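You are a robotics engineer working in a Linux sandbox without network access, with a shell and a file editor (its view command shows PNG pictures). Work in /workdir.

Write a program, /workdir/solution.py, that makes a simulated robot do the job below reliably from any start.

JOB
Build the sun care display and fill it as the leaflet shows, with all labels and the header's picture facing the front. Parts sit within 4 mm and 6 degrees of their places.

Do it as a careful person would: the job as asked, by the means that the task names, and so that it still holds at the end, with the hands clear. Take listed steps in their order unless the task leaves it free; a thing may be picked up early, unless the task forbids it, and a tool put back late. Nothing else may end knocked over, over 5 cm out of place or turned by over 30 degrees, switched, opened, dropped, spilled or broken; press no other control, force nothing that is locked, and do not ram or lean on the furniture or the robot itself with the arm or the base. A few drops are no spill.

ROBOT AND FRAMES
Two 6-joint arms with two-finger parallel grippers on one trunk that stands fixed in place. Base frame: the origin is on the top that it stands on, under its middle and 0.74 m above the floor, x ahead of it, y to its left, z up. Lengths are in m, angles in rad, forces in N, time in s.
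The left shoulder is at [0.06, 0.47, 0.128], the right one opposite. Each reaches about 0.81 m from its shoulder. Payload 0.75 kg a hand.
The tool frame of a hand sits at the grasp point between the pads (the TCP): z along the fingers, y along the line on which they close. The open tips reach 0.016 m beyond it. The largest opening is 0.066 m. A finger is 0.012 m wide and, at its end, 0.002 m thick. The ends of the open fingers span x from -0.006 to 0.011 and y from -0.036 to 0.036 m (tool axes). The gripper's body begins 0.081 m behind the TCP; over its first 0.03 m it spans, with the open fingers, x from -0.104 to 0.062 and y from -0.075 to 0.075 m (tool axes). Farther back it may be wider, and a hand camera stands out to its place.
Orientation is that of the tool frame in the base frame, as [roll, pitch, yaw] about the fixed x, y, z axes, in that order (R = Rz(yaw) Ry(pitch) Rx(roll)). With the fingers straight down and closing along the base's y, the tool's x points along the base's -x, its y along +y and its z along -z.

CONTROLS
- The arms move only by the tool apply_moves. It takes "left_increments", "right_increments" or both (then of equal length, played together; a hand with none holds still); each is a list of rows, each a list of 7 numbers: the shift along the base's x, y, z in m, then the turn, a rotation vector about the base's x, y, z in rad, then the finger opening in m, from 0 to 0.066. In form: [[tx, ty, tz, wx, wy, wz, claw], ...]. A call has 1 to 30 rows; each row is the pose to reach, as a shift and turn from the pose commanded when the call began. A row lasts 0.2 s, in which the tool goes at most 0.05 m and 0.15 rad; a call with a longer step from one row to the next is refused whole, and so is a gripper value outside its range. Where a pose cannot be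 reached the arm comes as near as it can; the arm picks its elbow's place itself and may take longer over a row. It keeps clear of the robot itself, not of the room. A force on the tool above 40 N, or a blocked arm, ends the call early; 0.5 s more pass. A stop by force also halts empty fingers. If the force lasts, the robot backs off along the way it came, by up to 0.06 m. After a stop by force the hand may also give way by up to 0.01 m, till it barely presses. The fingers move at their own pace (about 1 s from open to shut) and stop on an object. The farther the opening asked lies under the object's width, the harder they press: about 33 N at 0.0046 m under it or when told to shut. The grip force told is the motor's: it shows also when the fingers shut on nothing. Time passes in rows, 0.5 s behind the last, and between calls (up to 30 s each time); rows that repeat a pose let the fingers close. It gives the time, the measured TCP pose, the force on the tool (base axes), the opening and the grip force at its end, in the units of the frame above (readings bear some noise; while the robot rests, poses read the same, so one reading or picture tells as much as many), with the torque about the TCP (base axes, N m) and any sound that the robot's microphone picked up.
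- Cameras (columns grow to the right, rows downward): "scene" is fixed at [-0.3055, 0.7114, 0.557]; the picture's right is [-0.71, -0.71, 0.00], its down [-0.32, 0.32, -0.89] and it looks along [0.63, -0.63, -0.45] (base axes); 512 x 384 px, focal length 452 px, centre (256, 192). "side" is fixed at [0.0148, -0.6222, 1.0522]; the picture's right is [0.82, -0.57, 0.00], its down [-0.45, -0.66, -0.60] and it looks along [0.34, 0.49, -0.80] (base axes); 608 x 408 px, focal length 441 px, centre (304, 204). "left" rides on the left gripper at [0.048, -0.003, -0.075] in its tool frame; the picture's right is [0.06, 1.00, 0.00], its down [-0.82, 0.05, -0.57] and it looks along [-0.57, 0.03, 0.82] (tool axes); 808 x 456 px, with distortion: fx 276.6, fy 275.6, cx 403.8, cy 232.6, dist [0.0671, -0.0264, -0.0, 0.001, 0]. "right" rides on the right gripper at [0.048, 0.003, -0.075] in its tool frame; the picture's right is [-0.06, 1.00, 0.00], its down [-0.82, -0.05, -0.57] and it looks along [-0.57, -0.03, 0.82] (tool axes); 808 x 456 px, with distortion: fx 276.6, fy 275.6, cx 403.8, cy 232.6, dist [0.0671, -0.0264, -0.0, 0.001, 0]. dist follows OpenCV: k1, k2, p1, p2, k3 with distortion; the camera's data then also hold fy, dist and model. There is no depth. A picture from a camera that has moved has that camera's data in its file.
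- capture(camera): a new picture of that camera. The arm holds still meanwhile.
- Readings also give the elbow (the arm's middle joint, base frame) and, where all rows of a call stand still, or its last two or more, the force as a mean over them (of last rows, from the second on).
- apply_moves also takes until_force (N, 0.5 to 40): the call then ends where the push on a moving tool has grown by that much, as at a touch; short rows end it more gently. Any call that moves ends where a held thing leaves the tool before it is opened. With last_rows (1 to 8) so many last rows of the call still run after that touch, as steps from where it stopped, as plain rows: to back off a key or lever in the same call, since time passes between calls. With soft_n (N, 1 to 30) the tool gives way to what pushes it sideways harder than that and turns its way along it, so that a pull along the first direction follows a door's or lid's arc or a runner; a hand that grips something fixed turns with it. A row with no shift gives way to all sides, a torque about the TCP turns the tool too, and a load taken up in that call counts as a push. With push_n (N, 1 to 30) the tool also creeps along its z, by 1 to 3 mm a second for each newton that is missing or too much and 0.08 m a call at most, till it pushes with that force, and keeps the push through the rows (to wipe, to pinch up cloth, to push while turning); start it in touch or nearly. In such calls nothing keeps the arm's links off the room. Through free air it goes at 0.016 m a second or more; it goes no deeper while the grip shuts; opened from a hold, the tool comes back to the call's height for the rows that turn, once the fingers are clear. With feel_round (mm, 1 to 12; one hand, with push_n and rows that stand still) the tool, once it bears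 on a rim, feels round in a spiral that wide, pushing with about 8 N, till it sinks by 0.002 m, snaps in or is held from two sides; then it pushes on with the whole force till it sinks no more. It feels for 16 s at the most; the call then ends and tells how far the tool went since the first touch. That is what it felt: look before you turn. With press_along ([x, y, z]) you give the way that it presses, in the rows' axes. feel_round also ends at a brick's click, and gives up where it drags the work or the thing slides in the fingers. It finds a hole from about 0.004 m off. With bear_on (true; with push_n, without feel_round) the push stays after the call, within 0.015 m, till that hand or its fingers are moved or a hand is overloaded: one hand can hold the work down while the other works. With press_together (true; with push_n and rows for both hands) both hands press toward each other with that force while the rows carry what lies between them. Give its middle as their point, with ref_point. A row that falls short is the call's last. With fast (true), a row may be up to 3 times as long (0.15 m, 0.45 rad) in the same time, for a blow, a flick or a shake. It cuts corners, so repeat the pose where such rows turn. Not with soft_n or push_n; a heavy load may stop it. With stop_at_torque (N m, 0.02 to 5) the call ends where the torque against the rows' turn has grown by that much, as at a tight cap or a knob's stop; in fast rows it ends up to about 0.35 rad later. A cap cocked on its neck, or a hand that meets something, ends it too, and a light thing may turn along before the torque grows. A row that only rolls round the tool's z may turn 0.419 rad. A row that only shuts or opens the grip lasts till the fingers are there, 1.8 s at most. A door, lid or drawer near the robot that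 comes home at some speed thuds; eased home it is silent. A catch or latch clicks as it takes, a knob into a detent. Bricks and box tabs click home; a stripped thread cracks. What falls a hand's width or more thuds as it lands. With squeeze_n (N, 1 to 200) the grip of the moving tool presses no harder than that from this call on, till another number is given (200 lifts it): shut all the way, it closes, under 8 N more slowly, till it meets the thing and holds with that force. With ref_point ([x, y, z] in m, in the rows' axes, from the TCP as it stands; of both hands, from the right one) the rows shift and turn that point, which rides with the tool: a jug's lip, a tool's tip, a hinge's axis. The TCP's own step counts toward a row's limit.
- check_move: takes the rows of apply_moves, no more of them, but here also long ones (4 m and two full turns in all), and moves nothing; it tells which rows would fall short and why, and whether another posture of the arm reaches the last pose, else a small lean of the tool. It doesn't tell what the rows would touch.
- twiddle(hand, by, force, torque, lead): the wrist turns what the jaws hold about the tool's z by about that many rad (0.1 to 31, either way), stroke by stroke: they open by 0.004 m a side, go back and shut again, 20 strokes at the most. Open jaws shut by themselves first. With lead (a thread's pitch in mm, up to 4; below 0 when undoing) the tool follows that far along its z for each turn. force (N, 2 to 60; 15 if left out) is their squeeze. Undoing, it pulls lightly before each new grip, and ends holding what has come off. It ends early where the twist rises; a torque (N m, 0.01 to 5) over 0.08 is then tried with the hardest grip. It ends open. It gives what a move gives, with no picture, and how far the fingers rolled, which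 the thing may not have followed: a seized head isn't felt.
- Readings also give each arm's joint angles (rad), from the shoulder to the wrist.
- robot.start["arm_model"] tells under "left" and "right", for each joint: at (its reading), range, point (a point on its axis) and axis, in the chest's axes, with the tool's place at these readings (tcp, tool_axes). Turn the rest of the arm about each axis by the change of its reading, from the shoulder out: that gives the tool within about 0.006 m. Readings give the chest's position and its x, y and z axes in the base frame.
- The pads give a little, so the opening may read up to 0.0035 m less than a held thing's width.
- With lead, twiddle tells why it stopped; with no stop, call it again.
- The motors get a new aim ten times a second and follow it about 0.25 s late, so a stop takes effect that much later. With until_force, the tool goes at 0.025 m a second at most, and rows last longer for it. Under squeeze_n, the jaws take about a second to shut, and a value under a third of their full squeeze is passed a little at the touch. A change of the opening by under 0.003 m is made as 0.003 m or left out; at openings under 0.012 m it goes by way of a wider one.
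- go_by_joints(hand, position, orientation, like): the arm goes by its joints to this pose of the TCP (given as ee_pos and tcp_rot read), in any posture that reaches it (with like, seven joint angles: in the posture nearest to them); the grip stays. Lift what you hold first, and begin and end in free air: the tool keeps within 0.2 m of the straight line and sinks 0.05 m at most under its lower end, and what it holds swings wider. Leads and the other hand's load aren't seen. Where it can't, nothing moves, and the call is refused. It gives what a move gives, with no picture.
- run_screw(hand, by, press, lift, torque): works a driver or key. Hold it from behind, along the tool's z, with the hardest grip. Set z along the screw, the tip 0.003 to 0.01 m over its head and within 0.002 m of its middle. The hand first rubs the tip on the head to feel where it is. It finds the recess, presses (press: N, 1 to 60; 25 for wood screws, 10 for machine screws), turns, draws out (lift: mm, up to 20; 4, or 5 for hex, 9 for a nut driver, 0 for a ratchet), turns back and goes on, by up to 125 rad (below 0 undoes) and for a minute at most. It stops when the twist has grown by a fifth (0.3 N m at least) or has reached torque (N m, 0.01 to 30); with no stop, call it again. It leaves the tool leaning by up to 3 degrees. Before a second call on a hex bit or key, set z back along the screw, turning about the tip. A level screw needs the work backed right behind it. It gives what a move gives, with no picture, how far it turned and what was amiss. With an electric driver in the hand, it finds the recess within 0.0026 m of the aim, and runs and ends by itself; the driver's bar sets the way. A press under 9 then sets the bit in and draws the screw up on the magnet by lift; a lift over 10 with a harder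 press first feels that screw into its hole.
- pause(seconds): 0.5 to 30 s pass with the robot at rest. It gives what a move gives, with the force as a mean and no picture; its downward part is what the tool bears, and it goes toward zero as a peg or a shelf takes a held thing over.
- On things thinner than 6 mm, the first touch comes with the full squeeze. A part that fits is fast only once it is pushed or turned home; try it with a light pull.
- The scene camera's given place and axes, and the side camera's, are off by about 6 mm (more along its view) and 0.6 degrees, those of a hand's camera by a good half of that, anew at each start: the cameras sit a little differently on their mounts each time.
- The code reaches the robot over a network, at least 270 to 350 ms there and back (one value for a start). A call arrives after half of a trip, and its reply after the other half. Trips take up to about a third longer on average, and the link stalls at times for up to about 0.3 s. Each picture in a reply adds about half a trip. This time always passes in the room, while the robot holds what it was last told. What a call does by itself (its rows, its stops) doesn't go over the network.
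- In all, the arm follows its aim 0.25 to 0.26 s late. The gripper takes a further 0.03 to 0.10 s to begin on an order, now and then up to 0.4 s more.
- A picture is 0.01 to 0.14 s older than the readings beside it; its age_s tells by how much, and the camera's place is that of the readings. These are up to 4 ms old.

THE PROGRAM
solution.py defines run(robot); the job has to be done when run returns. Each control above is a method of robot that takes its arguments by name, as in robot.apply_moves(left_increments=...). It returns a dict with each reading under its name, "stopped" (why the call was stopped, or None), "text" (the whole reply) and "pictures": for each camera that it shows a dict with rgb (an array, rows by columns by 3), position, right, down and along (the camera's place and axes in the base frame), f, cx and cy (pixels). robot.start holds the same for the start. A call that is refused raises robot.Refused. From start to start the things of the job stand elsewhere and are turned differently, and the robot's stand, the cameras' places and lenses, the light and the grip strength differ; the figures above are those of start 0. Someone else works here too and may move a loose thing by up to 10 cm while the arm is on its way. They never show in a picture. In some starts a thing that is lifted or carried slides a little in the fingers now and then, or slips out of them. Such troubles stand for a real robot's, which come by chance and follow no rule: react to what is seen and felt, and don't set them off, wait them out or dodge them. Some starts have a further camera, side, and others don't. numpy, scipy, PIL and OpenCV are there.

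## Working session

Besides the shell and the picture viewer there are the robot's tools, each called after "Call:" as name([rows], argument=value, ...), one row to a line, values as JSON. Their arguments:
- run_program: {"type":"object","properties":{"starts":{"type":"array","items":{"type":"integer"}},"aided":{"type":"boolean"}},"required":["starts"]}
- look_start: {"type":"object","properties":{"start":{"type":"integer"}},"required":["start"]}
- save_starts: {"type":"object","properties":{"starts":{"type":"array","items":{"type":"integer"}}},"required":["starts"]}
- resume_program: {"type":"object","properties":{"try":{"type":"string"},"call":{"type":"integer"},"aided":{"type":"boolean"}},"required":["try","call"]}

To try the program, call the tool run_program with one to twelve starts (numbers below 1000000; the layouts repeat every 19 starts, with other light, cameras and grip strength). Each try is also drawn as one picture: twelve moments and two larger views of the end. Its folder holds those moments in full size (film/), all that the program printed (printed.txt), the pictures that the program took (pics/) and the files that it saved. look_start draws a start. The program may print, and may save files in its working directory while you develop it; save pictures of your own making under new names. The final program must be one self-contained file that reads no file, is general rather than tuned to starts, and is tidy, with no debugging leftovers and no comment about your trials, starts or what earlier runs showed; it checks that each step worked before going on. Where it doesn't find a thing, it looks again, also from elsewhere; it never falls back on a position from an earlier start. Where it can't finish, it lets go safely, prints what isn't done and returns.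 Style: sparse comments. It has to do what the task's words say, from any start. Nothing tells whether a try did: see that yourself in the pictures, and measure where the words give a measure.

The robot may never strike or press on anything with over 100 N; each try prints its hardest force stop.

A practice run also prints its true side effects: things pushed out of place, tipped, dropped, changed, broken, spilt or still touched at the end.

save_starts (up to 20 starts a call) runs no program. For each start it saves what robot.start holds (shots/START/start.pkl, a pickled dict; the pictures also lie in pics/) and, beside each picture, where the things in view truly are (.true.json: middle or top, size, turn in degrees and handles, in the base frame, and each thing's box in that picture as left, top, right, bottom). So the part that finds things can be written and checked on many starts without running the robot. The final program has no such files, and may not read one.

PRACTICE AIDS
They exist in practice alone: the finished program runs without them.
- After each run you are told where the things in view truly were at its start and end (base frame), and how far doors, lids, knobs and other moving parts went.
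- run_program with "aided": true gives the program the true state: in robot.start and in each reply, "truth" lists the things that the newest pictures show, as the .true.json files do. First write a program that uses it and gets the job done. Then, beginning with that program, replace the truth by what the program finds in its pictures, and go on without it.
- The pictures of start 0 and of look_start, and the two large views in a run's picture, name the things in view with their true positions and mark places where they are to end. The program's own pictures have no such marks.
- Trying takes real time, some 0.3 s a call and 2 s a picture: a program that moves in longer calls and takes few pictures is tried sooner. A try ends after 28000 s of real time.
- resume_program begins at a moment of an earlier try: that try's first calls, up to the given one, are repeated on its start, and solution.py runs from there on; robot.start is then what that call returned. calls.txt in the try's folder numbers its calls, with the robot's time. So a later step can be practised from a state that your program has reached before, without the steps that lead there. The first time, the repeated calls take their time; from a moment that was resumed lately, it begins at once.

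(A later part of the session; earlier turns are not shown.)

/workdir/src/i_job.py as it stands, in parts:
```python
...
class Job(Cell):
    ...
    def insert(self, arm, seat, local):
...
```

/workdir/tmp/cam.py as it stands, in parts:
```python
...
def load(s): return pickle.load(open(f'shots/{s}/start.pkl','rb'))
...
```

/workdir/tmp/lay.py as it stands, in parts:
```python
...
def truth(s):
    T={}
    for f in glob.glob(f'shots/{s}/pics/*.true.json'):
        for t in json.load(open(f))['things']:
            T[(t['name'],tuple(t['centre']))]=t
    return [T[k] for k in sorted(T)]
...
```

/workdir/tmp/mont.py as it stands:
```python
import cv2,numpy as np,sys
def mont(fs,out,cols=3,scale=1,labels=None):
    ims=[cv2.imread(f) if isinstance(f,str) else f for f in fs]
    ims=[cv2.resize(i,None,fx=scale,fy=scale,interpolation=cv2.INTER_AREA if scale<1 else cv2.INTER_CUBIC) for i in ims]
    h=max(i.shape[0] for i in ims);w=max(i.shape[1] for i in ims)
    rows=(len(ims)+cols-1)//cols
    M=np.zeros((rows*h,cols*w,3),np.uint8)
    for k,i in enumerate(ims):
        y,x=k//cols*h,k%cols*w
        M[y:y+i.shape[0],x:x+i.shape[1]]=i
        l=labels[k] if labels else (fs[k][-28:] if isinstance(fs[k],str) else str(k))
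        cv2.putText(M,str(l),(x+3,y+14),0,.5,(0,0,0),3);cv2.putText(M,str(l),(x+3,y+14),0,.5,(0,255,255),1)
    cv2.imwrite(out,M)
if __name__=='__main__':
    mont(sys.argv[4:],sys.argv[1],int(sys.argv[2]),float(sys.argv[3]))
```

```bash
cd /workdir && cat src/i_job.py dev/dry.py dev/fake.py
```

```text
# ---------------------------------------------------------------- handling things

BACK = 0.06
HOVER = 0.014
SLACK = 0.007


class Seat:
    """Where a thing belongs: on which other, in what pose, and how deep it goes in."""

    def __init__(self, thing, parent, place, depth, yaw=0.0):
        self.thing, self.parent, self.depth = thing, parent, depth * MM
        self.local = pose(np.array(place) * MM, rz(yaw * DEG))

    def variants(self):
        n = self.thing.kind.turns or 24
        return [self.local @ pose(R=rz(2 * np.pi * k / n)) for k in range(n)]

    def error(self):
        """The thing's offset from the nearest pose that counts as right."""
        now = inv(self.parent.T) @ self.thing.T
        if self.thing.kind.turns == 0:
            return offset(self.local @ pose(R=rz(yaw_of(now))), now)
        return min((offset(local, now) for local in self.variants()), key=lambda x: abs(x[5]))


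def backed_off(tools, distance):
    out = np.array(tools)
    out[..., :3, 3] += unit(0.5 * UP - out[..., :3, 2]) * distance
    return out


class Job(Cell):
    def __init__(self, robot):
        super().__init__(robot)
        add, plinth = self.add, self.plinth
        self.holder, self.stand, self.header, self.topper, self.shelf = (add(k) for k in (HOLDER, STAND, HEADER, TOPPER, SHELF))
        self.supports = add(SUPPORT), add(SUPPORT)
        self.scenery = add(LEAFLET), add(BALL)
        self.seats = [Seat(support, plinth, (x, 28, 12), 14, 90) for support, x in zip(self.supports, (118, -118))]
        self.seats += [Seat(self.shelf, plinth, (0, 28, 66), 17), Seat(self.header, plinth, (0, 70, 8), 18),
                       Seat(self.topper, self.header, (0, 0, 175), 30)]
        self.seats += [Seat(add(kind), self.shelf, (x, 0, 4), 10) for kind, x in ((GREEN, -72), (CARTON, 0), (WHITE, 72))]
        self.seats += [Seat(add(kind), plinth, (x, -44, 14), 12) for kind, x in zip(TUBES + [BALM] * 2, (-62, 0, 62, -122, 122))]
        self.done = []

    # ---- taking stock

    def stock_holder(self, views):
        """Finds the part holder, and which way round it stands from the topper in it."""
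        if not self.search(self.holder, views):
            return False
        votes = []
        for flip in (0, np.pi):
            points = apply(self.holder.T @ pose(R=rz(flip)) @ pose([0.065, 0, 0.014]), TOPPER.paint["gold"])
            votes.append(sum(view.coloured("gold", apply(inv(view.arm.camera_at(view.reading)), points))[1].sum() for view in views))
        self.holder.local = self.holder.local @ pose(R=rz(np.pi * (votes[1] > votes[0])))
        for thing, x, z, yaw in ((self.supports[0], -90, 8, 90), (self.supports[1], -30, 8, 90), (self.topper, 65, 14, 0)):
            thing.put(self.holder, pose(np.array([x, 0, z]) * MM, rz(yaw * DEG)), IN_SLOT)
            thing.known, thing.depth = True, (22 - z) * MM
        return True

    def search(self, thing, views, lying=False):
        found = super().search(thing, views, lying)
        if found and thing is self.header:
            self.stand.put(None, upright(thing.T, 0), ON_TABLE)
            self.stand.known, thing.depth = True, 16 * MM
        return found

    def take_stock(self):
        views = []
        for arm in self.arms:
            arm.line(shifted(arm.tool, [-0.02, 0, 0.31 - arm.tool[2, 3]]))
            arm.set_jaw(OPEN)
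        for arm in self.arms:
            self.go(arm, self.survey_pose(arm, 0, 0.3, 0, 0))
            self.calibrate(arm)
        for arm, stations in ((self.left, SURVEY[:4] + SURVEY[5:6]), (self.right, SURVEY)):
            views += self.survey(arm, stations)
            self.park(arm)
        loose = [seat.thing for seat in self.seats[5:]]
        for attempt in range(4):
            if self.plinth.known:
                for thing in (self.header, *self.scenery, self.shelf, *loose):
                    if not thing.known:
                        self.search(thing, views)
                if not self.holder.known:
                    self.stock_holder(views)
            missing = [t for t in (self.plinth, self.holder, self.header, self.shelf, *loose) if not t.known]
            if not missing:
                return
            arm = self.left if missing[0] in (self.holder, self.header) else self.right
            views += self.survey(arm, self.random_stations(4))
            self.park(arm)
        raise Trouble("not found: " + ", ".join(t.kind.name for t in missing))

    def inspect(self, arm, thing):
        """Looks at a thing from near by until its place and its front are known."""
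        def wish(eyes):
            ways = unit(apply(inv(thing.T), eyes) - thing.kind.shape.middle)
            if thing.faced:
                return 0 * ways[:, 0]
            if thing.kind.patch:
                return 4 * np.minimum(np.abs(ways[:, 1]), 0.75)
            fresh = np.ones(len(eyes))
            for eye in thing.tried:
                fresh = np.minimum(fresh, (1 - unit(ways[:, :2]) @ unit(apply(inv(thing.T), eye)[:2])) / 1.3)
            return 5 * fresh + 3 * np.minimum(np.hypot(*ways[:, :2].T), 0.8)

        root = thing.parent if thing.parent is self.holder else thing
        for _ in range(7):
            root.loosen(BUMPED if root.parent is None else 0)
            self.go(arm, self.viewpoint(arm, thing, wish=wish))
            view, seen = self.look(arm, *dict.fromkeys((root, thing)))
            if seen[-1] and thing.faced:
                return
            if seen[0] is False and not seen[-1]:
                self.relocate(root, arm, [view])
        raise Trouble(f"the {thing.kind.name} cannot be made out")

    # ---- choosing a grip

    def prices(self, arm, thing, places, index, depth, room=None):
        """How awkward each pair of a pose and a grip is for an arm; infinite if it does not work.

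        Without a room, only the reach counts.
        """
        kind = thing.kind
        tools = places @ kind.grips[index]
        lifted = [tools + np.pad(UP[:, None] * h, ((0, 1), (3, 0))) for h in (depth / 2 + 0.007, depth + HOVER + 0.006)]
        q = angles(np.stack([tools, *lifted, *(backed_off(tools, BACK * s) for s in (0.3, 0.6, 1))], 1), arm.shoulder)
        ok = within(q).all(1) & (np.ptp(q, axis=1).max(1) < 1)
        q = np.nan_to_num(q)
        tight = np.maximum(1 - np.minimum(q - LOW, HIGH - q).min(1) / [0.05, 0.15, 0.35, 0.2, 0.15, 0.1], 0)
        price = np.where(ok, kind.costs[index] / 2 + (tight ** 2).sum(1) + 0.2 * q[:, 0, 3] ** 2, np.inf)
        for width in np.unique(kind.widths[index]) if room else ():
            rows = np.flatnonzero(ok & (kind.widths[index] == width))
            if len(rows):
                gap, low, _ = room.clearance(q[rows].reshape(-1, 6), hand_balls(min(width + 2 * SLACK, OPEN)))
                own = kind.shape.distance(BODY[:, :3] @ kind.grips[index[rows], :3, :3].transpose(0, 2, 1)
                                          + kind.grips[index[rows], None, :3, 3]) - BODY[:, 3]
                gap = np.minimum(gap.reshape(len(rows), -1).min(1), own.min(1))
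                clear = (gap > 0.003) & (low.reshape(len(rows), -1).min(1) > 0.0005)
                price[rows] += np.where(clear, 4 * np.maximum(1 - gap / 0.016, 0) ** 2, np.inf)
        return price

    def table(self, arm, thing, places, index, depth, room=None):
        """Prices for all of these poses by all of these grips."""
        pairs = np.repeat(places, len(index), 0), np.tile(index, len(places))
        return self.prices(arm, thing, *pairs, depth, room).reshape(len(places), len(index))

    def free_spots(self, thing, rooms):
        spots = lattice(np.arange(0.13, 0.5, 0.03), np.arange(-0.5, 0.35, 0.03), np.arange(12) * np.pi / 6)
        places = np.array([pose([x, y, 0], rz(yaw)) for x, y, yaw in spots])
        feet = thinned(thing.kind.hull * [1, 1, 0], 0.016) + 0.01 * UP
        gap = rooms[self.right].gaps(feet @ places[:, :3, :3].transpose(0, 2, 1) + places[:, None, :3, 3], 0).min(1)
        return places[gap > 0.02], 2 * (1 - gap[gap > 0.02] / Room.REACH) ** 2

    def plan(self, seat):
        """The arm and grip to use next, and the pose to bring the thing to: in its seat, or first on the table."""
        thing = seat.thing
        rooms = {arm: Room(arm, self.bodies([thing])) for arm in self.arms}
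        every, variants = np.arange(len(thing.kind.grips)), np.array(seat.variants())
        picks, best = {}, (np.inf,)
        for arm in self.arms:
            price = self.table(arm, thing, thing.T[None], every, thing.depth, rooms[arm])[0]
            index = np.argsort(price)[:min(np.isfinite(price).sum(), 150 if thing.kind.turns else 40)]
            picks[arm] = index, price[index]
            if len(index):
                total = price[index] + self.table(arm, thing, seat.parent.T @ variants, index, seat.depth, rooms[arm])
                v, g = np.unravel_index(total.argmin(), total.shape)
                if total[v, g] < best[0]:
                    best = total[v, g], arm, index[g], seat.parent, variants[v]
        if best[0] > 6 and thing.kind not in (SUPPORT, HEADER, TOPPER):
            places, crowd = self.free_spots(thing, rooms)
            ends = {}
            for arm in self.arms:
                price = self.table(arm, thing, seat.parent.T @ variants[:2], every, seat.depth, rooms[arm]).min(0)
                index = np.argsort(price)[:min(np.isfinite(price).sum(), 16)]
                ends[arm] = index, price[index]
            for room in (None, rooms):
                first, second = ({arm: price[:24] + self.table(arm, thing, places, index[:24], 0.0, room and room[arm])
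                                  for arm, (index, price) in leg.items() if len(index)} for leg in (picks, ends))
                if not first or not second or not len(places):
                    break
                total = crowd + np.hstack(list(first.values())).min(1) + np.minimum(np.hstack(list(second.values())).min(1), 30)
                keep = np.argsort(total + (0 if room else self.rng.random(len(total))))[:40]
                places, crowd = places[keep], crowd[keep]
                if room and total[keep[0]] + 2 < best[0]:
                    arm = min(first, key=lambda a: first[a][keep[0]].min())
                    best = total[keep[0]], arm, picks[arm][0][first[arm][keep[0]].argmin()], None, places[0]
        if not np.isfinite(best[0]):
            raise Trouble(f"there is no grip for the {thing.kind.name}")
        return best[1:]

    # ---- picking up

    def pick(self, arm, thing, grip):
        kind, G, width = thing.kind, thing.kind.grips[grip], thing.kind.widths[grip]
        root = thing.parent if thing.parent is self.holder else thing
        planned = thing.T
        self.park(self.other(arm))
        self.go(arm, arm.solve(backed_off(thing.T @ G, BACK)))
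        root.loosen(BUMPED if root.parent is None else 0)
        view, seen = self.look(arm, *dict.fromkeys((root, thing)))
        moved = offset(planned, thing.T)
        if seen[-1] is False or np.linalg.norm(moved[:3]) > 0.008 or np.linalg.norm(moved[3:]) > 10 * DEG:
            raise Trouble(f"the {kind.name} is not where it was")
        arm.line(backed_off(thing.T @ G, 0.03), jaw=width + 2 * SLACK)
        arm.settle(backed_off(thing.T @ G, 0.03), PAD, (1.5, 1.5, 2), 2)
        if arm.line(thing.T @ G, 0.2):
            raise Trouble("the fingers met something")
        if self.look(arm, thing)[1][0] is False:
            arm.line(backed_off(arm.tool, BACK), 0.3)
            raise Trouble(f"the {kind.name} is not between the fingers")
        arm.settle(thing.T @ G, PAD, (0.8, 0.8, 1.0), 3)
        arm.set_jaw(0, squeeze_n=kind.squeeze)
        held = self.belief.relate(arm.wrist, thing)[0]
        spot = apply(held @ G, PAD)
        square = pose(spot * [1, 0, 1], turn(np.cross(held[:3, :3] @ G[:3, 1], Y_AXIS))) @ pose(-spot)
        A = adjoint(inv(square @ held) @ pose(PAD))
        thing.put(arm.wrist, square @ held, A @ spread([1, 0.5, 1], [1.5, 2.5, 2]) @ A.T)
        arm.load = thing
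        if not width - 0.006 < arm.gap < width + 0.006 or arm.gap < 0.0003:
            raise Trouble(f"the fingers did not close on the {kind.name}")
        stopped = arm.line(shifted(arm.tool, planned[:3, 2] * (thing.depth + HOVER + 0.005) if thing.depth else UP * 0.02), 0.15, free=False)
        if stopped:
            raise Trouble("lifting stopped: " + stopped)
        thing.depth = 0.0
        self.check_hold(arm)

    def check_hold(self, arm, watcher=None, *also):
        """Sees how a thing lies in the fingers, which it may have slid in."""
        thing = arm.load
        A = adjoint(inv(thing.local) @ pose(PAD))
        view, seen = self.look(watcher or arm, *also)
        for slide in (spread([0.3, 0.1, 0.4], [0.2, 0.5, 0.2]), spread([4, 0.3, 6], [2, 8, 3])):
            thing.loosen(A @ slide @ A.T)
            found = self.track(view, thing)
            if found is not False:
                break
        return found, seen

    # ---- putting down

    def let_go(self, arm, parent, depth):
        thing, arm.load = arm.load, None
        thing.hang_on(parent)
        thing.depth = depth
        arm.set_jaw(arm.gap + 0.012)
        arm.line(backed_off(arm.tool, BACK), 0.25, free=False)
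        arm.set_jaw(OPEN)

    def put_down(self, arm, place):
        thing = arm.load
        self.go(arm, arm.solve(shifted(place, UP * (HOVER + 0.006)) @ inv(thing.local)))
        self.check_hold(arm)
        arm.line(shifted(place, UP * 0.004) @ inv(thing.local), 0.15)
        arm.line(shifted(place, UP * -0.001) @ inv(thing.local), 0.1, free=False)
        self.let_go(arm, None, 0.0)
        thing.put(None, upright(thing.T, 0), ON_TABLE)

    def insert(self, arm, seat, local):
        thing, parent, watcher = seat.thing, seat.parent, self.other(arm)
        shape = thing.kind.shape
        keys = shape.corners[shape.corners[:, 2] < 0.003] * ([0, 0, 1] if thing.kind.round else 1)
        keys = np.vstack([keys, keys + 0.03 * UP])
        around = [parent] if parent is self.plinth else [self.plinth, parent]

        def tool(height):
            return parent.T @ local @ pose(UP * (seat.depth + height)) @ inv(thing.local)

        def miss():
            return apply(inv(parent.T @ local) @ thing.T, keys[:len(keys) // 2].mean(0)) - seat.depth * UP

        def measure(*arms):
            return [self.check_hold(arm, a, *around)[0] for a in arms]

        self.go(arm, arm.solve(tool(HOVER)))
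        self.plinth.loosen(BUMPED / 4)
        measure(arm)
        for attempt in range(3):
            self.go(watcher, self.viewpoint(watcher, thing, parent, keys))
            if measure(watcher)[0] and np.sqrt(np.diag(self.belief.doubt(parent, thing))[:2].max()) < 0.45 * MM:
                break
        tip = thing.local[:3, 3]
        arm.line(tool(0.008), 0.15)
        for attempt in range(4):
            arm.settle(tool(0.003), tip, (0.6, 0.6, 1.2), 3)
            measure(arm, watcher)
            arm.settle(tool(0.003), thing.local[:3, 3], (0.6, 0.6, 1.5), 4)
            arm.line(tool(-0.006), 0.06, free=False)
            measure(watcher, arm)
            if miss()[2] < -0.0035:
                break
            arm.line(tool(0.006), 0.1, free=False)
        else:
            raise Trouble(f"the {thing.kind.name} does not go in")
        for push in (0.002, 0.005, 0.010):
            arm.line(tool(-seat.depth - push), 0.08, free=False)
            measure(watcher, arm)
            if miss()[2] + seat.depth < 0.001:
                break
        self.let_go(arm, parent, seat.depth)
        thing.loosen(IN_SLOT)
        self.look(watcher, *around, thing)
        self.look(arm, *around, thing)

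    def seated(self, seat):
        x = seat.error()
        return seat.thing.parent is seat.parent and np.hypot(*x[:2]) < 0.003 and abs(x[2]) < 0.002 and np.abs(x[3:]).max() < 4 * DEG

    def install(self, seat):
        thing = seat.thing
        for attempt in range(6):
            near = self.left if thing.middle[1] > 0.1 or thing.kind in (SUPPORT, HEADER, TOPPER) else self.right
            self.park(self.other(near))
            self.inspect(near, thing)
            arm, grip, parent, local = self.plan(seat)
            self.pick(arm, thing, grip)
            if parent is None:
                self.put_down(arm, local)
                continue
            self.insert(arm, seat, local)
            if self.seated(seat):
                return
            break

    def work(self):
        self.take_stock()
        for seat in self.seats:
            self.install(seat)
            self.done.append(seat)
        for arm in self.arms:
            self.park(arm)


def run(robot):
    Job(robot).work()
"""kinematic dry run with perfect perception"""
import sys,glob,time,traceback
for f in sorted(glob.glob('/workdir/src/*.py')): exec(compile(open(f).read(),f,'exec'))
sys.path.insert(0,'/workdir/dev')
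from fake import Fake,truth
np.set_printoptions(precision=2,suppress=True,linewidth=200)
NAME={'plinth':'display plinth','part holder':'slotted part','header':'header','shelf':'display shelf','carton':'cooling','lip balm':'lip'}
class F(Fake):
    def apply_moves(s,**k):
        m=super().apply_moves(**k);m['stopped']=None
        for h in SIDE:
            if h+'_increments' in k and k[h+'_increments'][-1][6]==0: m[h+'_finger_gap']=s.width
        return m
Arm.command=lambda s,q,way:q-s.error
class Dry(Job):
    def __init__(s,r):
        super().__init__(r);s.r=r;s.tr=list(r.start['truth']);s.log=[]
        for a in s.arms: a.look=lambda a=a:(setattr(r,'pics',r.pics+1),a.view(r.start['pictures'][a.hand]))[1]
    def calibrate(s,a): s.belief.assume(a.camera,a.wrist,s.belief.relate(a.camera,a.wrist)[0],spread(.3,.2))
    def search(s,thing,views,lying=False):
        k=thing.kind;c=s.plinth.T[:3,3]
        if k is LEAFLET: T=pose([c[0]+.22,c[1]-.35,0],rz(-np.pi/2))
        elif k is BALL: T=pose([c[0]+.295,c[1]+.46,0],rz(-np.pi/2))
        else:
            t=[t for t in s.tr if t['name'].startswith(NAME.get(k.name,k.name.split()[0]))][0];s.tr.remove(t);T=pose([*t['centre'][:2],t['foot_top_z'][0]],rz(t['yaw']*DEG))
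        thing.put(None,T,ON_TABLE);thing.known=True
        if k is HEADER: s.stand.put(None,upright(T,0),ON_TABLE);s.stand.known=True;thing.depth=.016
        return True
    def stock_holder(s,views): return super().stock_holder([])
    def fit(s,view,kind,X,doubt,bl):
        i,px,n,sg=view.trace(kind.shape,X,bl)
        if len(i)<30: return None
        J=np.c_[view.slopes(kind.shape.points[i],X,n),((px-view.centre)*n).sum(1),n]
        return Fit(X,J.T@J*min(1,40/len(i))*3,np.zeros(9),np.ones(len(i),bool),0)
    def read_label(s,*a): pass
    def plan(s,seat):
        t=time.time();o=super().plan(seat);arm,g,p,l=o;k=seat.thing.kind;s.r.width=k.widths[g];G=k.grips[g]
        pr=[s.prices(arm,seat.thing,T[None],np.array([g]),d,Room(arm,s.bodies([seat.thing])))[0] for T,d in((seat.thing.T,seat.thing.depth),(p.T@l if p else l,seat.depth if p else 0))]
        s.log.append(f"{k.name[:5]}:{arm.hand[0].upper()}{'*' if p is None else ''} w{k.widths[g]*1e3:.0f} x{apply(G,PAD)[0]*1e3:.0f} l{np.degrees(np.arccos(-G[2,2])):.0f}{'o' if G[2,0]>.01 else ''} {sum(pr):.1f}");return o
if __name__=='__main__':
  for n in map(int,sys.argv[1:]):
    r=F(n);j=Dry(r);t=time.time()
    try:
        j.take_stock()
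        for seat in j.seats:
            try: j.install(seat)
            except Trouble as e:
                j.log.append(f'!!{seat.thing.kind.name}: {e} '+'/'.join(f.name for f in traceback.extract_tb(e.__traceback__)[1:]))
                for a in j.arms: a.load=None;a.jaw=OPEN;a.follow([PARK*[-a.side,1,1,1,1,1]])
                seat.thing.put(seat.parent,seat.local,IN_SLOT)
    except Exception: traceback.print_exc()
    print(n,f'sim {r.t:.0f}s pics {r.pics} cpu {time.time()-t:.0f}s |',' | '.join(j.log),flush=True)
import pickle,json,glob,numpy as np
from scipy.spatial.transform import Rotation as Rot
import sys;sys.path.insert(0,'/workdir/tmp')
from lay import truth
class Fake:
    class Refused(Exception): pass
    def __init__(s,n):
        s.start=pickle.load(open(f'/workdir/shots/{n}/start.pkl','rb'));s.start['truth']=truth(n);s.m=dict(s.start);s.m['text']='';s.t=0;s.pics=0
    def go_by_joints(s,hand,position,orientation,like): s.m[hand+'_ee_pos']=position;s.m[hand+'_tcp_rot']=orientation;return s.m
    def apply_moves(s,**k):
        for h in('left','right'):
            r=k.get(h+'_increments')
            if r:
                r=np.array(r);assert len(r)<=30;p=np.vstack([np.zeros(7),r]);R=Rot.from_rotvec(p[:,3:6])
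                assert np.linalg.norm(np.diff(p[:,:3],axis=0),axis=1).max()<=.05 and (R[1:]*R[:-1].inv()).magnitude().max()<=.15
                s.m[h+'_ee_pos']=s.m[h+'_ee_pos']+r[-1,:3];s.m[h+'_tcp_rot']=(R[-1]*Rot.from_euler('xyz',s.m[h+'_tcp_rot'])).as_euler('xyz');s.m[h+'_finger_gap']=r[-1,6];s.t+=len(r)*.2+.9
        return s.m
    def capture(s,camera): s.pics+=1;return s.m
    def check_move(s,**k): return s.m
```

View /workdir/start0/pics/000_side.png

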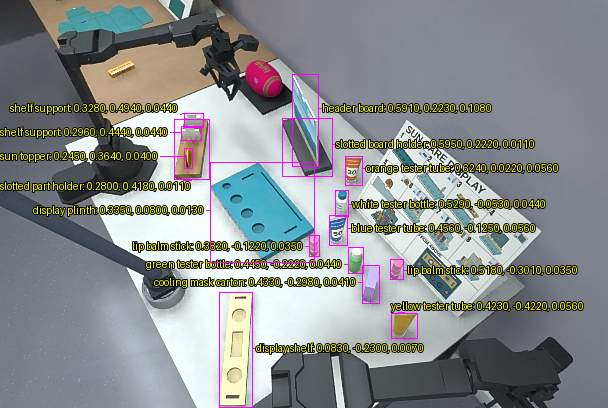

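```bash
cd /workdir && cat tmp/lay.py dev/shapefit.py dev/fit0.py dev/off.py tmp/v.py tmp/crop.py; ls runs; ls runs/007_start8 | head; python3 -c "
import sys;sys.path.insert(0,'tmp')
from lay import truth
for t in truth(8): print(t)
"
```

```text
import json,glob,pickle,cv2,numpy as np,sys
sys.path.insert(0,'tmp')
from mont import mont
def truth(s):
    T={}
    for f in glob.glob(f'shots/{s}/pics/*.true.json'):
        for t in json.load(open(f))['things']:
            T[(t['name'],tuple(t['centre']))]=t
    return [T[k] for k in sorted(T)]
COL={'blue':(255,80,0),'cooling':(255,100,180),'display plinth':(160,160,0),'display shelf':(80,200,220),'green':(0,200,0),'header':(255,200,0),'lip':(180,80,255),'orange':(0,120,255),'shelf support':(90,90,90),'slotted':(40,80,130),'sun':(0,160,255),'white':(130,130,130),'yellow':(0,220,220)}
if __name__=='__main__':
  ims=[]
  for s in range(19):
    im=np.full((270,430,3),255,np.uint8)
    P=lambda x,y:(int(225-y*300),int(245-x*300))
    for y in(.47,-.47):
        cv2.circle(im,P(.06,y),25,(0,0,0),1)
    cv2.circle(im,P(0,0),13,(0,0,0),1)
    for t in truth(s):
        c=[v for k,v in COL.items() if t['name'].startswith(k)][0]
        a=np.radians(t['yaw']);R=np.array([[np.cos(a),-np.sin(a)],[np.sin(a),np.cos(a)]])
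        q=[R@(np.array(t['size'][:2])/2*k)+t['centre'][:2] for k in[(1,1),(1,-1),(-1,-1),(-1,1)]]
        cv2.polylines(im,[np.array([P(*p) for p in q])],True,c,2)
    ims.append(im)
  mont(ims,'tmp/m2.png',4)
  for n in ['display plinth','display shelf','header board','slotted part holder','sun topper']:
    print(n)
    for s in range(19):
        print('  ',s,[(t['centre'][:2],t['yaw']) for t in truth(s) if t['name']==n][0],end='' if s%3!=2 else '\n')
    print()
exec(open('/workdir/dev/off.py').read())
import os
if not os.path.exists('/workdir/tmp/cams.pkl'):
    R={d:calib(d) for d in('007_start8','007_start13')}
    pickle.dump({d:[(v.cam,v.mount,v.arm.lens.x) for v in R[d][0]] for d in R},open('/workdir/tmp/cams.pkl','wb'))
C=pickle.load(open('/workdir/tmp/cams.pkl','rb'));ALL=[]
for d in C:
    L=pickle.load(open(f'/workdir/runs/{d}/log.pkl','rb'))
    for m,(cam,mount,lens) in zip(L[1:],C[d]):
        ALL.append(dict(d=d,m=m,cam=cam,mount=mount,lens=lens,truth=L[0]['truth']))
def view(o):
    if 'v' not in o:
        v=View(list(o['m']['pictures'].values())[0],o['lens']);v.cam=o['cam'];v.mount=o['mount'];mask_fingers(v,v.mount,o['m']['gap']);o['v']=v
    return o['v']
def gather(tags,name,sh,R=np.eye(3),sd=(.6,.15),lean=0):
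    obs=[]
    for o in ALL:
        if o['m']['tag'] not in tags: continue
        v=view(o);t=min([t for t in o['truth'] if t['name'].startswith(name)],key=lambda t:np.linalg.norm(v.project(apply(inv(v.cam),np.array(t['centre'])))-v.centre)+1000*np.linalg.norm(v.cam[:3,3]-t['centre']))
        T=tpose(t)@pose(R=R);X=inv(v.cam)@T;D=camdoubt(v,X,*sd)+spread([.6,.6,.3],[.05+lean,.05,.4]);f=v.find(sh,X,D*2)
        if f: obs.append(dict(v=v,X=f.X,exp=X,doubt=D,T=T))
    return obs
def show(obs,sh,r,zc,out,n=6,size=330):
    ims=[]
    for o in obs[::max(1,len(obs)//n)][:n]:
        v=o['v'];c=apply(o['X'],[0,0,zc]);px=v.project(c);h=r*277/c[2]*1.1;k=size/2/h
        M=np.array([[-1/k,0,px[0]+h],[0,-1/k,px[1]+h]]);im=cv2.warpAffine(v.rgb[:,:,::-1].copy(),M,(size,size),flags=cv2.INTER_CUBIC|cv2.WARP_INVERSE_MAP)
        i,p,nn,sg=v.trace(sh,o['X']);g,s=v.edges(p,nn,sg,1.5)
        for a,ok in zip((px+h-p)*k,(s>3.5)&(abs(g)<.9)): cv2.circle(im,tuple(int(round(x*8)) for x in a),7,(0,255,0) if ok else (0,0,255),-1,cv2.LINE_AA,3)
        ims.append(im)
    out+=ims
def lathe(prof,marked): return Shape(3).skin([ellipse(a,b,z) for a,b,z in prof],marked).fill(*[ellipse(a,b,z) for a,b,z in prof]).done()
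def tube(p,a=None):
    return lathe([(p['r'],p['r'],p['z0']),(p['r'],p['r'],p['zc']),(p['a0'],p['b0'],p['zc']+3),(p['a1'],p['b1'],42),(p['a2'],p['b2'],64),(p['a3'],p['b3'],86),(p['a4'],p['b4'],p['zk']),(p['a4'],p['b4'],p['h'])],[7])
def bottle(p,a=None):
    return lathe([(r,r,z) for r,z in((p['r']-1.5,p['z0']),(p['r'],p['z0']+2),(p['r'],p['zs']),(p['rc'],p['zc']),(p['rc'],p['h']-1),(p['rc']-1,p['h']))],[3])
def balm(p,a=None): return lathe([(r,r,z) for r,z in((p['r'],p['z0']),(p['r'],40),(p['rc'],42),(p['rc'],p['h']-1),(p['rc']-1,p['h']))],[])
def carton(p,a=None): return Shape(3).box(p['w'],p['d'],p['z0'],p['h']).done()
def shelf(p,a=None):
    s=Shape(4).box(p['w'],p['d'],0,14);s.step=2.5
    for k in(-1,1): s.hole(ellipse(p['r'],p['r'],14,k*p['x'],p['y']));s.hole(rectangle(k*p['sx']-p['sw']/2,k*p['sx']+p['sw']/2,-p['sl']/2,p['sl']/2,14))
    return s.hole(rectangle(-p['cw']/2,p['cw']/2,p['y']-p['cd']/2,p['y']+p['cd']/2,14)).done()
def mirror(half): return half+[(-x,z) for x,z in half[::-1]]
def support(p,a=None):
    s=Shape(2).plate(mirror([(p['w']/2,14),(p['w']/2,p['zs']),(p['tw']/2,p['zs']),(p['tw']/2,p['h']-p['c']),(p['tw']/2-p['c'],p['h'])]),-p['t']/2,p['t']/2)
    return s.fill(rectangle(-28,28,-3,3,14),rectangle(-28,28,-3,3,p['zs'])).fill(rectangle(-15,15,-3,3,p['zs']),rectangle(-15,15,-3,3,p['h']-1)).done()
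def topper(p,a=None):
    o=[(p['r'],8)]+[(p['r']*np.cos(t),p['zc']+(p['h']-p['zc'])*np.sin(t)) for t in np.linspace(0,np.pi,25)]+[(-p['r'],8)];s=Shape(2)
    for y0,y1 in((-p['t']/2,-p['g']/2),(p['g']/2,p['t']/2)): s.plate(o,y0,y1).fill(*[np.array([(x,y,z) for x,z in o]) for y in(y0,y1)])
    return s.done()
def header(p,a=None):
    s=Shape(4).plate(mirror([(p['w']/2,16),(p['w']/2,p['h']),(p['n']/2,p['h']),(p['n']/2,p['h']-p['nd'])]),-p['t']/2,p['t']/2)
    s.fill(rectangle(-110,110,-2,2,16),rectangle(-110,110,-2,2,p['h']-p['nd']))
    for a,b in((-110,-p['n']/2),(p['n']/2,110)): s.fill(rectangle(a,b,-2,2,190),rectangle(a,b,-2,2,p['h']))
    return s.done()
import sys,pickle
exec(open('/workdir/src/a_base.py').read());exec(open('/workdir/src/b_shape.py').read())
np.set_printoptions(precision=2,suppress=True,linewidth=200)
exec(open('/workdir/src/c_see.py').read())
sys.path[:0]=['/workdir/tmp','/workdir/dev']
from mont import mont
def draw(v,items,z=1,flip=True):
    im=cv2.resize(v.rgb[:,:,::-1].copy(),None,fx=z,fy=z,interpolation=cv2.INTER_CUBIC)
    for it in items:
        sh,X=it[:2];bl=it[2] if len(it)>2 else ()
        i,px,n,sg=v.trace(sh,X,bl)
        if not len(i): continue
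        g,s=v.edges(px,n,sg,1.5)
        for p,ok in zip(px,(s>3.5)&(abs(g)<.9)): cv2.circle(im,tuple(int(round(((x+.5)*z-.5)*8)) for x in p),6,(0,255,0) if ok else (0,0,255),-1,cv2.LINE_AA,3)
    return im[::-1,::-1].copy() if flip else im
def bundle(build,par,obs,sig=2.,its=6,reach=(4,3,2,2,1.5,1.5)):
    """obs: list of dict(v,X,exp,doubt,arg,grp,bl); build(par,arg)->Shape"""
    keys=list(par);p0=np.array([par[k] for k in keys],float);p=p0.copy()
    for it in range(its):
        H=np.eye(len(p))/sig**2;b=(p0-p)/sig**2;res=[];G={};cache={}
        for k,o in enumerate(obs):
            a=o.get('arg')
            if a not in cache:
                sh=build(dict(zip(keys,p)),a);ds=[]
                for j in range(len(p)):
                    for e in(1e-4,-1e-4):
                        q=p.copy();q[j]+=e;s2=build(dict(zip(keys,q)),a)
                        if len(s2.points)==len(sh.points):break
                    ds.append((s2.points-sh.points)/e)
                cache[a]=sh,np.array(ds)
            sh,ds=cache[a];v=o['v']
            i,px,n,sg=v.trace(sh,o['X'],o.get('bl',()))
            if len(i)<10: continue
            rc=reach[min(it,len(reach)-1)]
            g,s=v.edges(px,n,sg,rc);J=v.slopes(sh.points[i],o['X'],n);Jp=np.einsum('nk,jnk->nj',J[:,:3],ds[:,i])
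            w=np.clip((s-2.5)/8,0,1)/(1+(g/(.4*rc))**2)**2/.25;res+=list(g[w>1])
            d=G.setdefault(o.get('grp',k),dict(A=np.linalg.inv(o['doubt']),B=0,a=np.linalg.inv(o['doubt'])@offset(o['X'],o['exp']),os=[]))
            d['A']=d['A']+J.T@(J*w[:,None]);d['B']=d['B']+J.T@(Jp*w[:,None]);d['a']=d['a']+J.T@(w*g);d['os'].append(o)
            H+=Jp.T@(Jp*w[:,None]);b+=Jp.T@(w*g)
        for d in G.values(): S=np.linalg.solve(d['A'],d['B']);H-=d['B'].T@S;b-=S.T@d['a']
        dp=np.linalg.solve(H,b);p+=dp
        for d in G.values():
            x=np.linalg.solve(d['A'],d['a']-d['B']@dp)
            for o in d['os']: o['X']=o['X']@nudge(x)
    sd=np.sqrt(np.diag(np.linalg.inv(H)))
    print('rms',round(np.std(res),3),len(res),' '.join(f'{k}={a:.2f}({s:.2f})' for k,a,s in zip(keys,p,sd)))
    return dict(zip(keys,p))
def loadviews(d,gaps=None):
    L=pickle.load(open(d+'/log.pkl','rb'));out=[];mt={}
    for h in MOUNT:
        v=View(L[0]['pictures'][h]);mt[h]=inv(v.find(finger_edges(.066),inv(MOUNT[h]),spread(3.5,.3)).X)
    for i,m in enumerate(L[1:]):
        h=list(m['pictures'])[0]
        if h not in MOUNT: continue
        v=View(m['pictures'][h]);v.hand=h;v.mount=mt[h];v.m=m;v.gap=gaps(i) if gaps else m.get('gap',.066);mask_fingers(v,mt[h],v.gap);v.cam=v.tool@mt[h];out.append(v)
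    return out,L[0]
def tpose(t): return pose([*t['centre'][:2],t['foot_top_z'][0]],rz(t['yaw']*DEG))
def camdoubt(v,X,sh=8,an=3):
    A=adjoint(inv(X)@inv(v.mount)@pose([0,0,-.1]));return A@spread(sh,an)@A.T
exec(open('/workdir/tmp/crop.py').read())
for f in('e_belief','f_arm'): exec(open(f'/workdir/src/{f}.py').read())
exec(open('/workdir/dev/shapes0.py').read())
class Stub:
    def __init__(s,start): s.start=start
def calib(d,verbose=False):
    L=pickle.load(open(f'/workdir/runs/{d}/log.pkl','rb'));B=Belief();A={h:Arm(Stub(L[0]),h,B) for h in SIDE};sh=plinth()
    for h,a in A.items():
        f=View(L[0]['pictures'][h]).find(finger_edges(.066),*[B.relate(a.camera,a.wrist)[0],B.doubt(a.camera,a.wrist)]);B.see(a,a.wrist,f)
    P=Frame(B,None,tpose([t for t in L[0]['truth'] if t['name']=='display plinth'][0]),spread([.5,.5,.1],[.02,.02,.3]));V=[]
    for m in L[1:]:
        h=list(m['pictures'])[0];a=A[h];a.reading=m['reading'];a.gap=m['gap'];a.wrist.fade(0);v=a.view(m['pictures'][h]);v.m=m;V.append(v)
        X=B.relate(a.camera,P)[0];f=v.find(sh,X,B.doubt(a.camera,P)*2)
        if f and f.share>.6 and f.count>100:
            if verbose: print(h,m['tag'],f.count,round(f.share,2),round(f.surprise,1),offset(X,f.X)/[MM,MM,MM,DEG,DEG,DEG])
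            B.see(a,P,f)
    for v in V: w=View(v.m['pictures'][v.arm.hand],v.arm.lens.x);v.focal,v.centre=w.focal,w.centre;v.mount=v.arm.camera.local;v.tool=v.arm.pose_at(v.reading+v.arm.bias.x);v.cam=v.tool@v.mount
    if verbose:
        for a in A.values(): print(a.lens.x[:3]*[100,1,1],a.bias.x/DEG,np.sqrt(np.diag(B.P)[a.bias.slot])/DEG,offset(MOUNT[a.hand],a.camera.local)/[MM,MM,MM,DEG,DEG,DEG],np.sqrt(np.diag(B.P)[a.camera.slot])/[MM,MM,MM,DEG,DEG,DEG])
    return V,L[0]
import sys,cv2
sys.path.insert(0,'/workdir/tmp')
from mont import mont
out,cols,sc=sys.argv[1],int(sys.argv[2]),float(sys.argv[3])
ims=[cv2.imread(f)[::-1,::-1].copy() if ('left' in f or 'right' in f) else cv2.imread(f) for f in sys.argv[4:]]
mont(ims,out,cols,sc,[f.split('/')[-1] for f in sys.argv[4:]])
exec(open('/workdir/dev/fit0.py').read())
NAMES={'support':'shelf support','topper':'sun topper','header':'header','shelf':'display shelf','yellow':'yellow','orange':'orange','blue':'blue','green':'green','white':'white','cooling':'cooling','lip':'lip','plinth':'display plinth'}
def crop(v,p,r,size=300):
    c=apply(inv(v.cam),p);px=v.project(c);h=int(r*277/c[2]*1.1)
    M=np.array([[-2*h/size,0,px[0]+h],[0,-2*h/size,px[1]+h]])
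    return cv2.warpAffine(v.rgb[:,:,::-1].copy(),M,(size,size),flags=cv2.INTER_CUBIC|cv2.WARP_INVERSE_MAP)
002_start0
003_start4
003_start8
004_start10
004_start12
004_start4
004_start8
005_start10
005_start4
006_start10
006_start4
007_start13
007_start8
008_start13
calls.txt
film
film.png
log.pkl
mov.pkl
pics
printed.txt
solution.py
{'name': 'blue tester tube', 'centre': [0.492, -0.286, 0.056], 'size': [0.048, 0.034, 0.112], 'yaw': 63.0, 'tilt': 0, 'foot_top_z': [0.0, 0.112], 'box': [-25, 209, 77, 255]}
{'name': 'cooling mask carton', 'centre': [0.426, -0.558, 0.041], 'size': [0.06, 0.024, 0.082], 'yaw': -128.0, 'tilt': 0, 'foot_top_z': [0.0, 0.082], 'box': [-59, 163, -18, 204]}
{'name': 'display plinth', 'centre': [0.335, -0.02, 0.013], 'size': [0.3, 0.17, 0.026], 'yaw': -90.0, 'tilt': 0, 'foot_top_z': [0.0, 0.026], 'box': [5, -18, 388, 204]}
{'name': 'display shelf', 'centre': [0.193, -0.322, 0.007], 'size': [0.27, 0.056, 0.014], 'yaw': 94.0, 'tilt': 0, 'foot_top_z': [0.0, 0.014], 'box': [28, -68, 174, 103]}
{'name': 'green tester bottle', 'centre': [0.331, -0.246, 0.044], 'size': [0.034, 0.034, 0.088], 'yaw': -149.0, 'tilt': 0, 'foot_top_z': [0.0, 0.088], 'box': [-54, 69, 33, 137]}
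{'name': 'header board', 'centre': [0.557, 0.137, 0.108], 'size': [0.22, 0.004, 0.205], 'yaw': -88.0, 'tilt': 2, 'foot_top_z': [0.006, 0.211], 'box': [238, 284, 494, 448]}
{'name': 'lip balm stick', 'centre': [0.498, -0.404, 0.035], 'size': [0.024, 0.024, 0.07], 'yaw': 171.0, 'tilt': 0, 'foot_top_z': [0.0, 0.07], 'box': [-63, 210, -9, 256]}
{'name': 'lip balm stick', 'centre': [0.571, -0.051, 0.035], 'size': [0.024, 0.024, 0.07], 'yaw': 76.0, 'tilt': 0, 'foot_top_z': [0.0, 0.07]}
{'name': 'orange tester tube', 'centre': [0.479, -0.093, 0.056], 'size': [0.048, 0.034, 0.112], 'yaw': 68.0, 'tilt': 0, 'foot_top_z': [0.0, 0.112]}
{'name': 'shelf support', 'centre': [0.326, 0.373, 0.044], 'size': [0.006, 0.056, 0.071], 'yaw': -89.0, 'tilt': 0, 'foot_top_z': [0.008, 0.079], 'box': [615, 102, 689, 177]}
{'name': 'shelf support', 'centre': [0.326, 0.433, 0.044], 'size': [0.006, 0.056, 0.071], 'yaw': -89.0, 'tilt': 0, 'foot_top_z': [0.008, 0.079], 'box': [673, 107, 762, 181]}
{'name': 'slotted board holder', 'centre': [0.561, 0.137, 0.011], 'size': [0.244, 0.09, 0.022], 'yaw': -88.0, 'tilt': 0, 'foot_top_z': [0.0, 0.022], 'box': [295, 252, 473, 307]}
{'name': 'slotted part holder', 'centre': [0.326, 0.343, 0.011], 'size': [0.244, 0.08, 0.022], 'yaw': -89.0, 'tilt': 0, 'foot_top_z': [0.0, 0.022], 'box': [464, 74, 755, 179]}
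{'name': 'sun topper', 'centre': [0.327, 0.278, 0.04], 'size': [0.06, 0.012, 0.051], 'yaw': -89.0, 'tilt': 0, 'foot_top_z': [0.014, 0.065], 'box': [501, 119, 577, 149]}
{'name': 'white tester bottle', 'centre': [0.422, -0.334, 0.044], 'size': [0.034, 0.034, 0.088], 'yaw': 2.0, 'tilt': 0, 'foot_top_z': [0.0, 0.088], 'box': [-65, 153, 8, 215]}
{'name': 'yellow tester tube', 'centre': [0.346, -0.477, 0.056], 'size': [0.048, 0.034, 0.112], 'yaw': 166.0, 'tilt': 0, 'foot_top_z': [0.0, 0.112], 'box': [-31, 118, 9, 148]}
```

```bash
cd /workdir && ls -t tmp/*.png | head -30; export OMP_NUM_THREADS=1 OPENBLAS_NUM_THREADS=1; (python3 dev/dry.py 8 0 2>&1 | cut -c1-900) & (python3 dev/dry.py 4 13 2>&1 | cut -c1-900); wait
```

```text
tmp/a.png
tmp/fright.png
tmp/fleft.png
tmp/m1.png
tmp/m2.png
8 sim 664s pics 192 cpu 31s | suppo:L w56 x0 l36 0.9 | suppo:L w6 x0 l0 0.0 | shelf:R w56 x0 l7 0.0 | heade:L w4 x-28 l35 1.4 | toppe:L w12 x0 l42 1.4 | green:R w24 x0 l36 0.5 | carto:R w60 x0 l10 1.7 | white:R w24 x0 l12 0.1 | yello:R w4 x0 l10 0.0 | !!orange tube: there is no grip for the orange tube install/plan/plan | blue :R w4 x0 l0 0.0 | lip b:R* w24 x0 l0 0.0 | lip b:L w24 x0 l24 0.2 | lip b:R w24 x0 l36 0.6
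0 sim 697s pics 193 cpu 30s | suppo:L w6 x0 l20 0.1 | suppo:L w6 x0 l0 0.0 | shelf:R w56 x-30 l35o 1.9 | !!header: there is no grip for the header install/plan/plan | toppe:L w12 x0 l21 0.8 | green:R w24 x0 l24 0.2 | carto:R* w24 x0 l0 0.0 | carto:L w60 x0 l30 1.9 | white:R* w24 x0 l24 0.2 | white:L w24 x0 l12 0.1 | yello:R w4 x0 l40 0.6 | orang:L w4 x0 l50 4.4 | blue :R w4 x0 l0 0.4 | lip b:L w24 x0 l36 2.0 | lip b:R w24 x0 l12 0.2
4 sim 848s pics 226 cpu 46s | suppo:L w6 x0 l20o 0.4 | suppo:L w6 x0 l10 0.1 | shelf:R w56 x0 l28 0.4 | heade:L w4 x-28 l42o 1.5 | toppe:L w12 x0 l21 0.9 | green:R* w24 x0 l0 0.0 | green:L w24 x0 l36 0.4 | carto:R* w24 x0 l10 0.2 | carto:L w60 x0 l10 1.6 | white:R w24 x0 l24 0.2 | yello:R* w4 x0 l20 0.1 | yello:L w4 x0 l20 0.2 | orang:R* w4 x0 l10 0.0 | orang:R w4 x0 l20 0.1 | blue :R w4 x0 l10 0.0 | lip b:R* w24 x0 l0 0.0 | lip b:L w24 x0 l24 0.2 | lip b:R w24 x0 l12 0.2
13 sim 727s pics 209 cpu 31s | suppo:L w56 x0 l18 0.4 | suppo:L w6 x0 l0 0.0 | shelf:R w23 x42 l21 3.3 | heade:L w4 x0 l20 0.1 | toppe:L w12 x0 l21 0.8 | green:R* w24 x0 l24 0.2 | green:L w24 x0 l36 0.5 | carto:R w60 x0 l20 1.9 | white:R w24 x0 l12 0.1 | yello:R w4 x0 l20 0.1 | orang:R w4 x0 l10 0.0 | blue :R w4 x0 l0 0.0 | lip b:L w24 x0 l48 1.5 | lip b:R w24 x0 l12 0.2
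```

```bash
cd /workdir && ls runs/002_start0/pics | head -40; ls runs/007_start8/pics | wc -l; python3 - <<'E'
import pickle
L=pickle.load(open('/workdir/runs/007_start8/log.pkl','rb'))
print([(i,m['tag']) for i,m in enumerate(L[1:])])
L=pickle.load(open('/workdir/runs/007_start13/log.pkl','rb'))
print([(i,m['tag']) for i,m in enumerate(L[1:])])
E
```

```text
000_left.json
000_left.png
000_right.json
000_right.png
000_scene.json
000_scene.png
000_side.json
000_side.png
003_right.json
003_right.png
006_right.json
006_right.png
008_right.json
008_right.png
010_right.json
010_right.png
013_right.json
013_right.png
015_right.json
015_right.png
018_right.json
018_right.png
022_left.json
022_left.png
024_left.json
024_left.png
026_left.json
026_left.png
029_left.json
029_left.png
031_left.json
031_left.png
034_left.json
034_left.png
036_left.json
036_left.png
039_left.json
039_left.png
041_left.json
041_left.png
92
[(0, 'plinth'), (1, 'plinth'), (2, 'plinth'), (3, 'support'), (4, 'support'), (5, 'support'), (6, 'support'), (7, 'topper'), (8, 'topper'), (9, 'topper'), (10, 'topper'), (11, 'header'), (12, 'header'), (13, 'header'), (14, 'plinth'), (15, 'plinth'), (16, 'plinth'), (17, 'shelf'), (18, 'shelf'), (19, 'shelf'), (20, 'yellow'), (21, 'yellow'), (22, 'yellow'), (23, 'orange'), (24, 'blue'), (25, 'blue'), (26, 'blue'), (27, 'green'), (28, 'green'), (29, 'green'), (30, 'white'), (31, 'white'), (32, 'white'), (33, 'cooling'), (34, 'cooling'), (35, 'cooling'), (36, 'lip'), (37, 'lip'), (38, 'lip'), (39, 'hand'), (40, 'hand'), (41, 'hand')]
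[(0, 'plinth'), (1, 'plinth'), (2, 'plinth'), (3, 'support'), (4, 'support'), (5, 'support'), (6, 'support'), (7, 'topper'), (8, 'topper'), (9, 'topper'), (10, 'topper'), (11, 'header'), (12, 'header'), (13, 'header'), (14, 'plinth'), (15, 'plinth'), (16, 'plinth'), (17, 'shelf'), (18, 'shelf'), (19, 'shelf'), (20, 'yellow'), (21, 'yellow'), (22, 'yellow'), (23, 'orange'), (24, 'orange'), (25, 'orange'), (26, 'blue'), (27, 'blue'), (28, 'blue'), (29, 'white'), (30, 'white'), (31, 'white'), (32, 'cooling'), (33, 'cooling'), (34, 'cooling'), (35, 'lip'), (36, 'lip'), (37, 'lip'), (38, 'lip'), (39, 'lip'), (40, 'lip'), (41, 'hand'), (42, 'hand'), (43, 'hand')]
```

```bash
cd /workdir && python3 tmp/v.py tmp/a.png 3 0.5 runs/002_start0/pics/0{03,06,08,10,13,15,18}_right.png runs/002_start0/pics/0{22,24}_left.png
```

```text
(no output)
```

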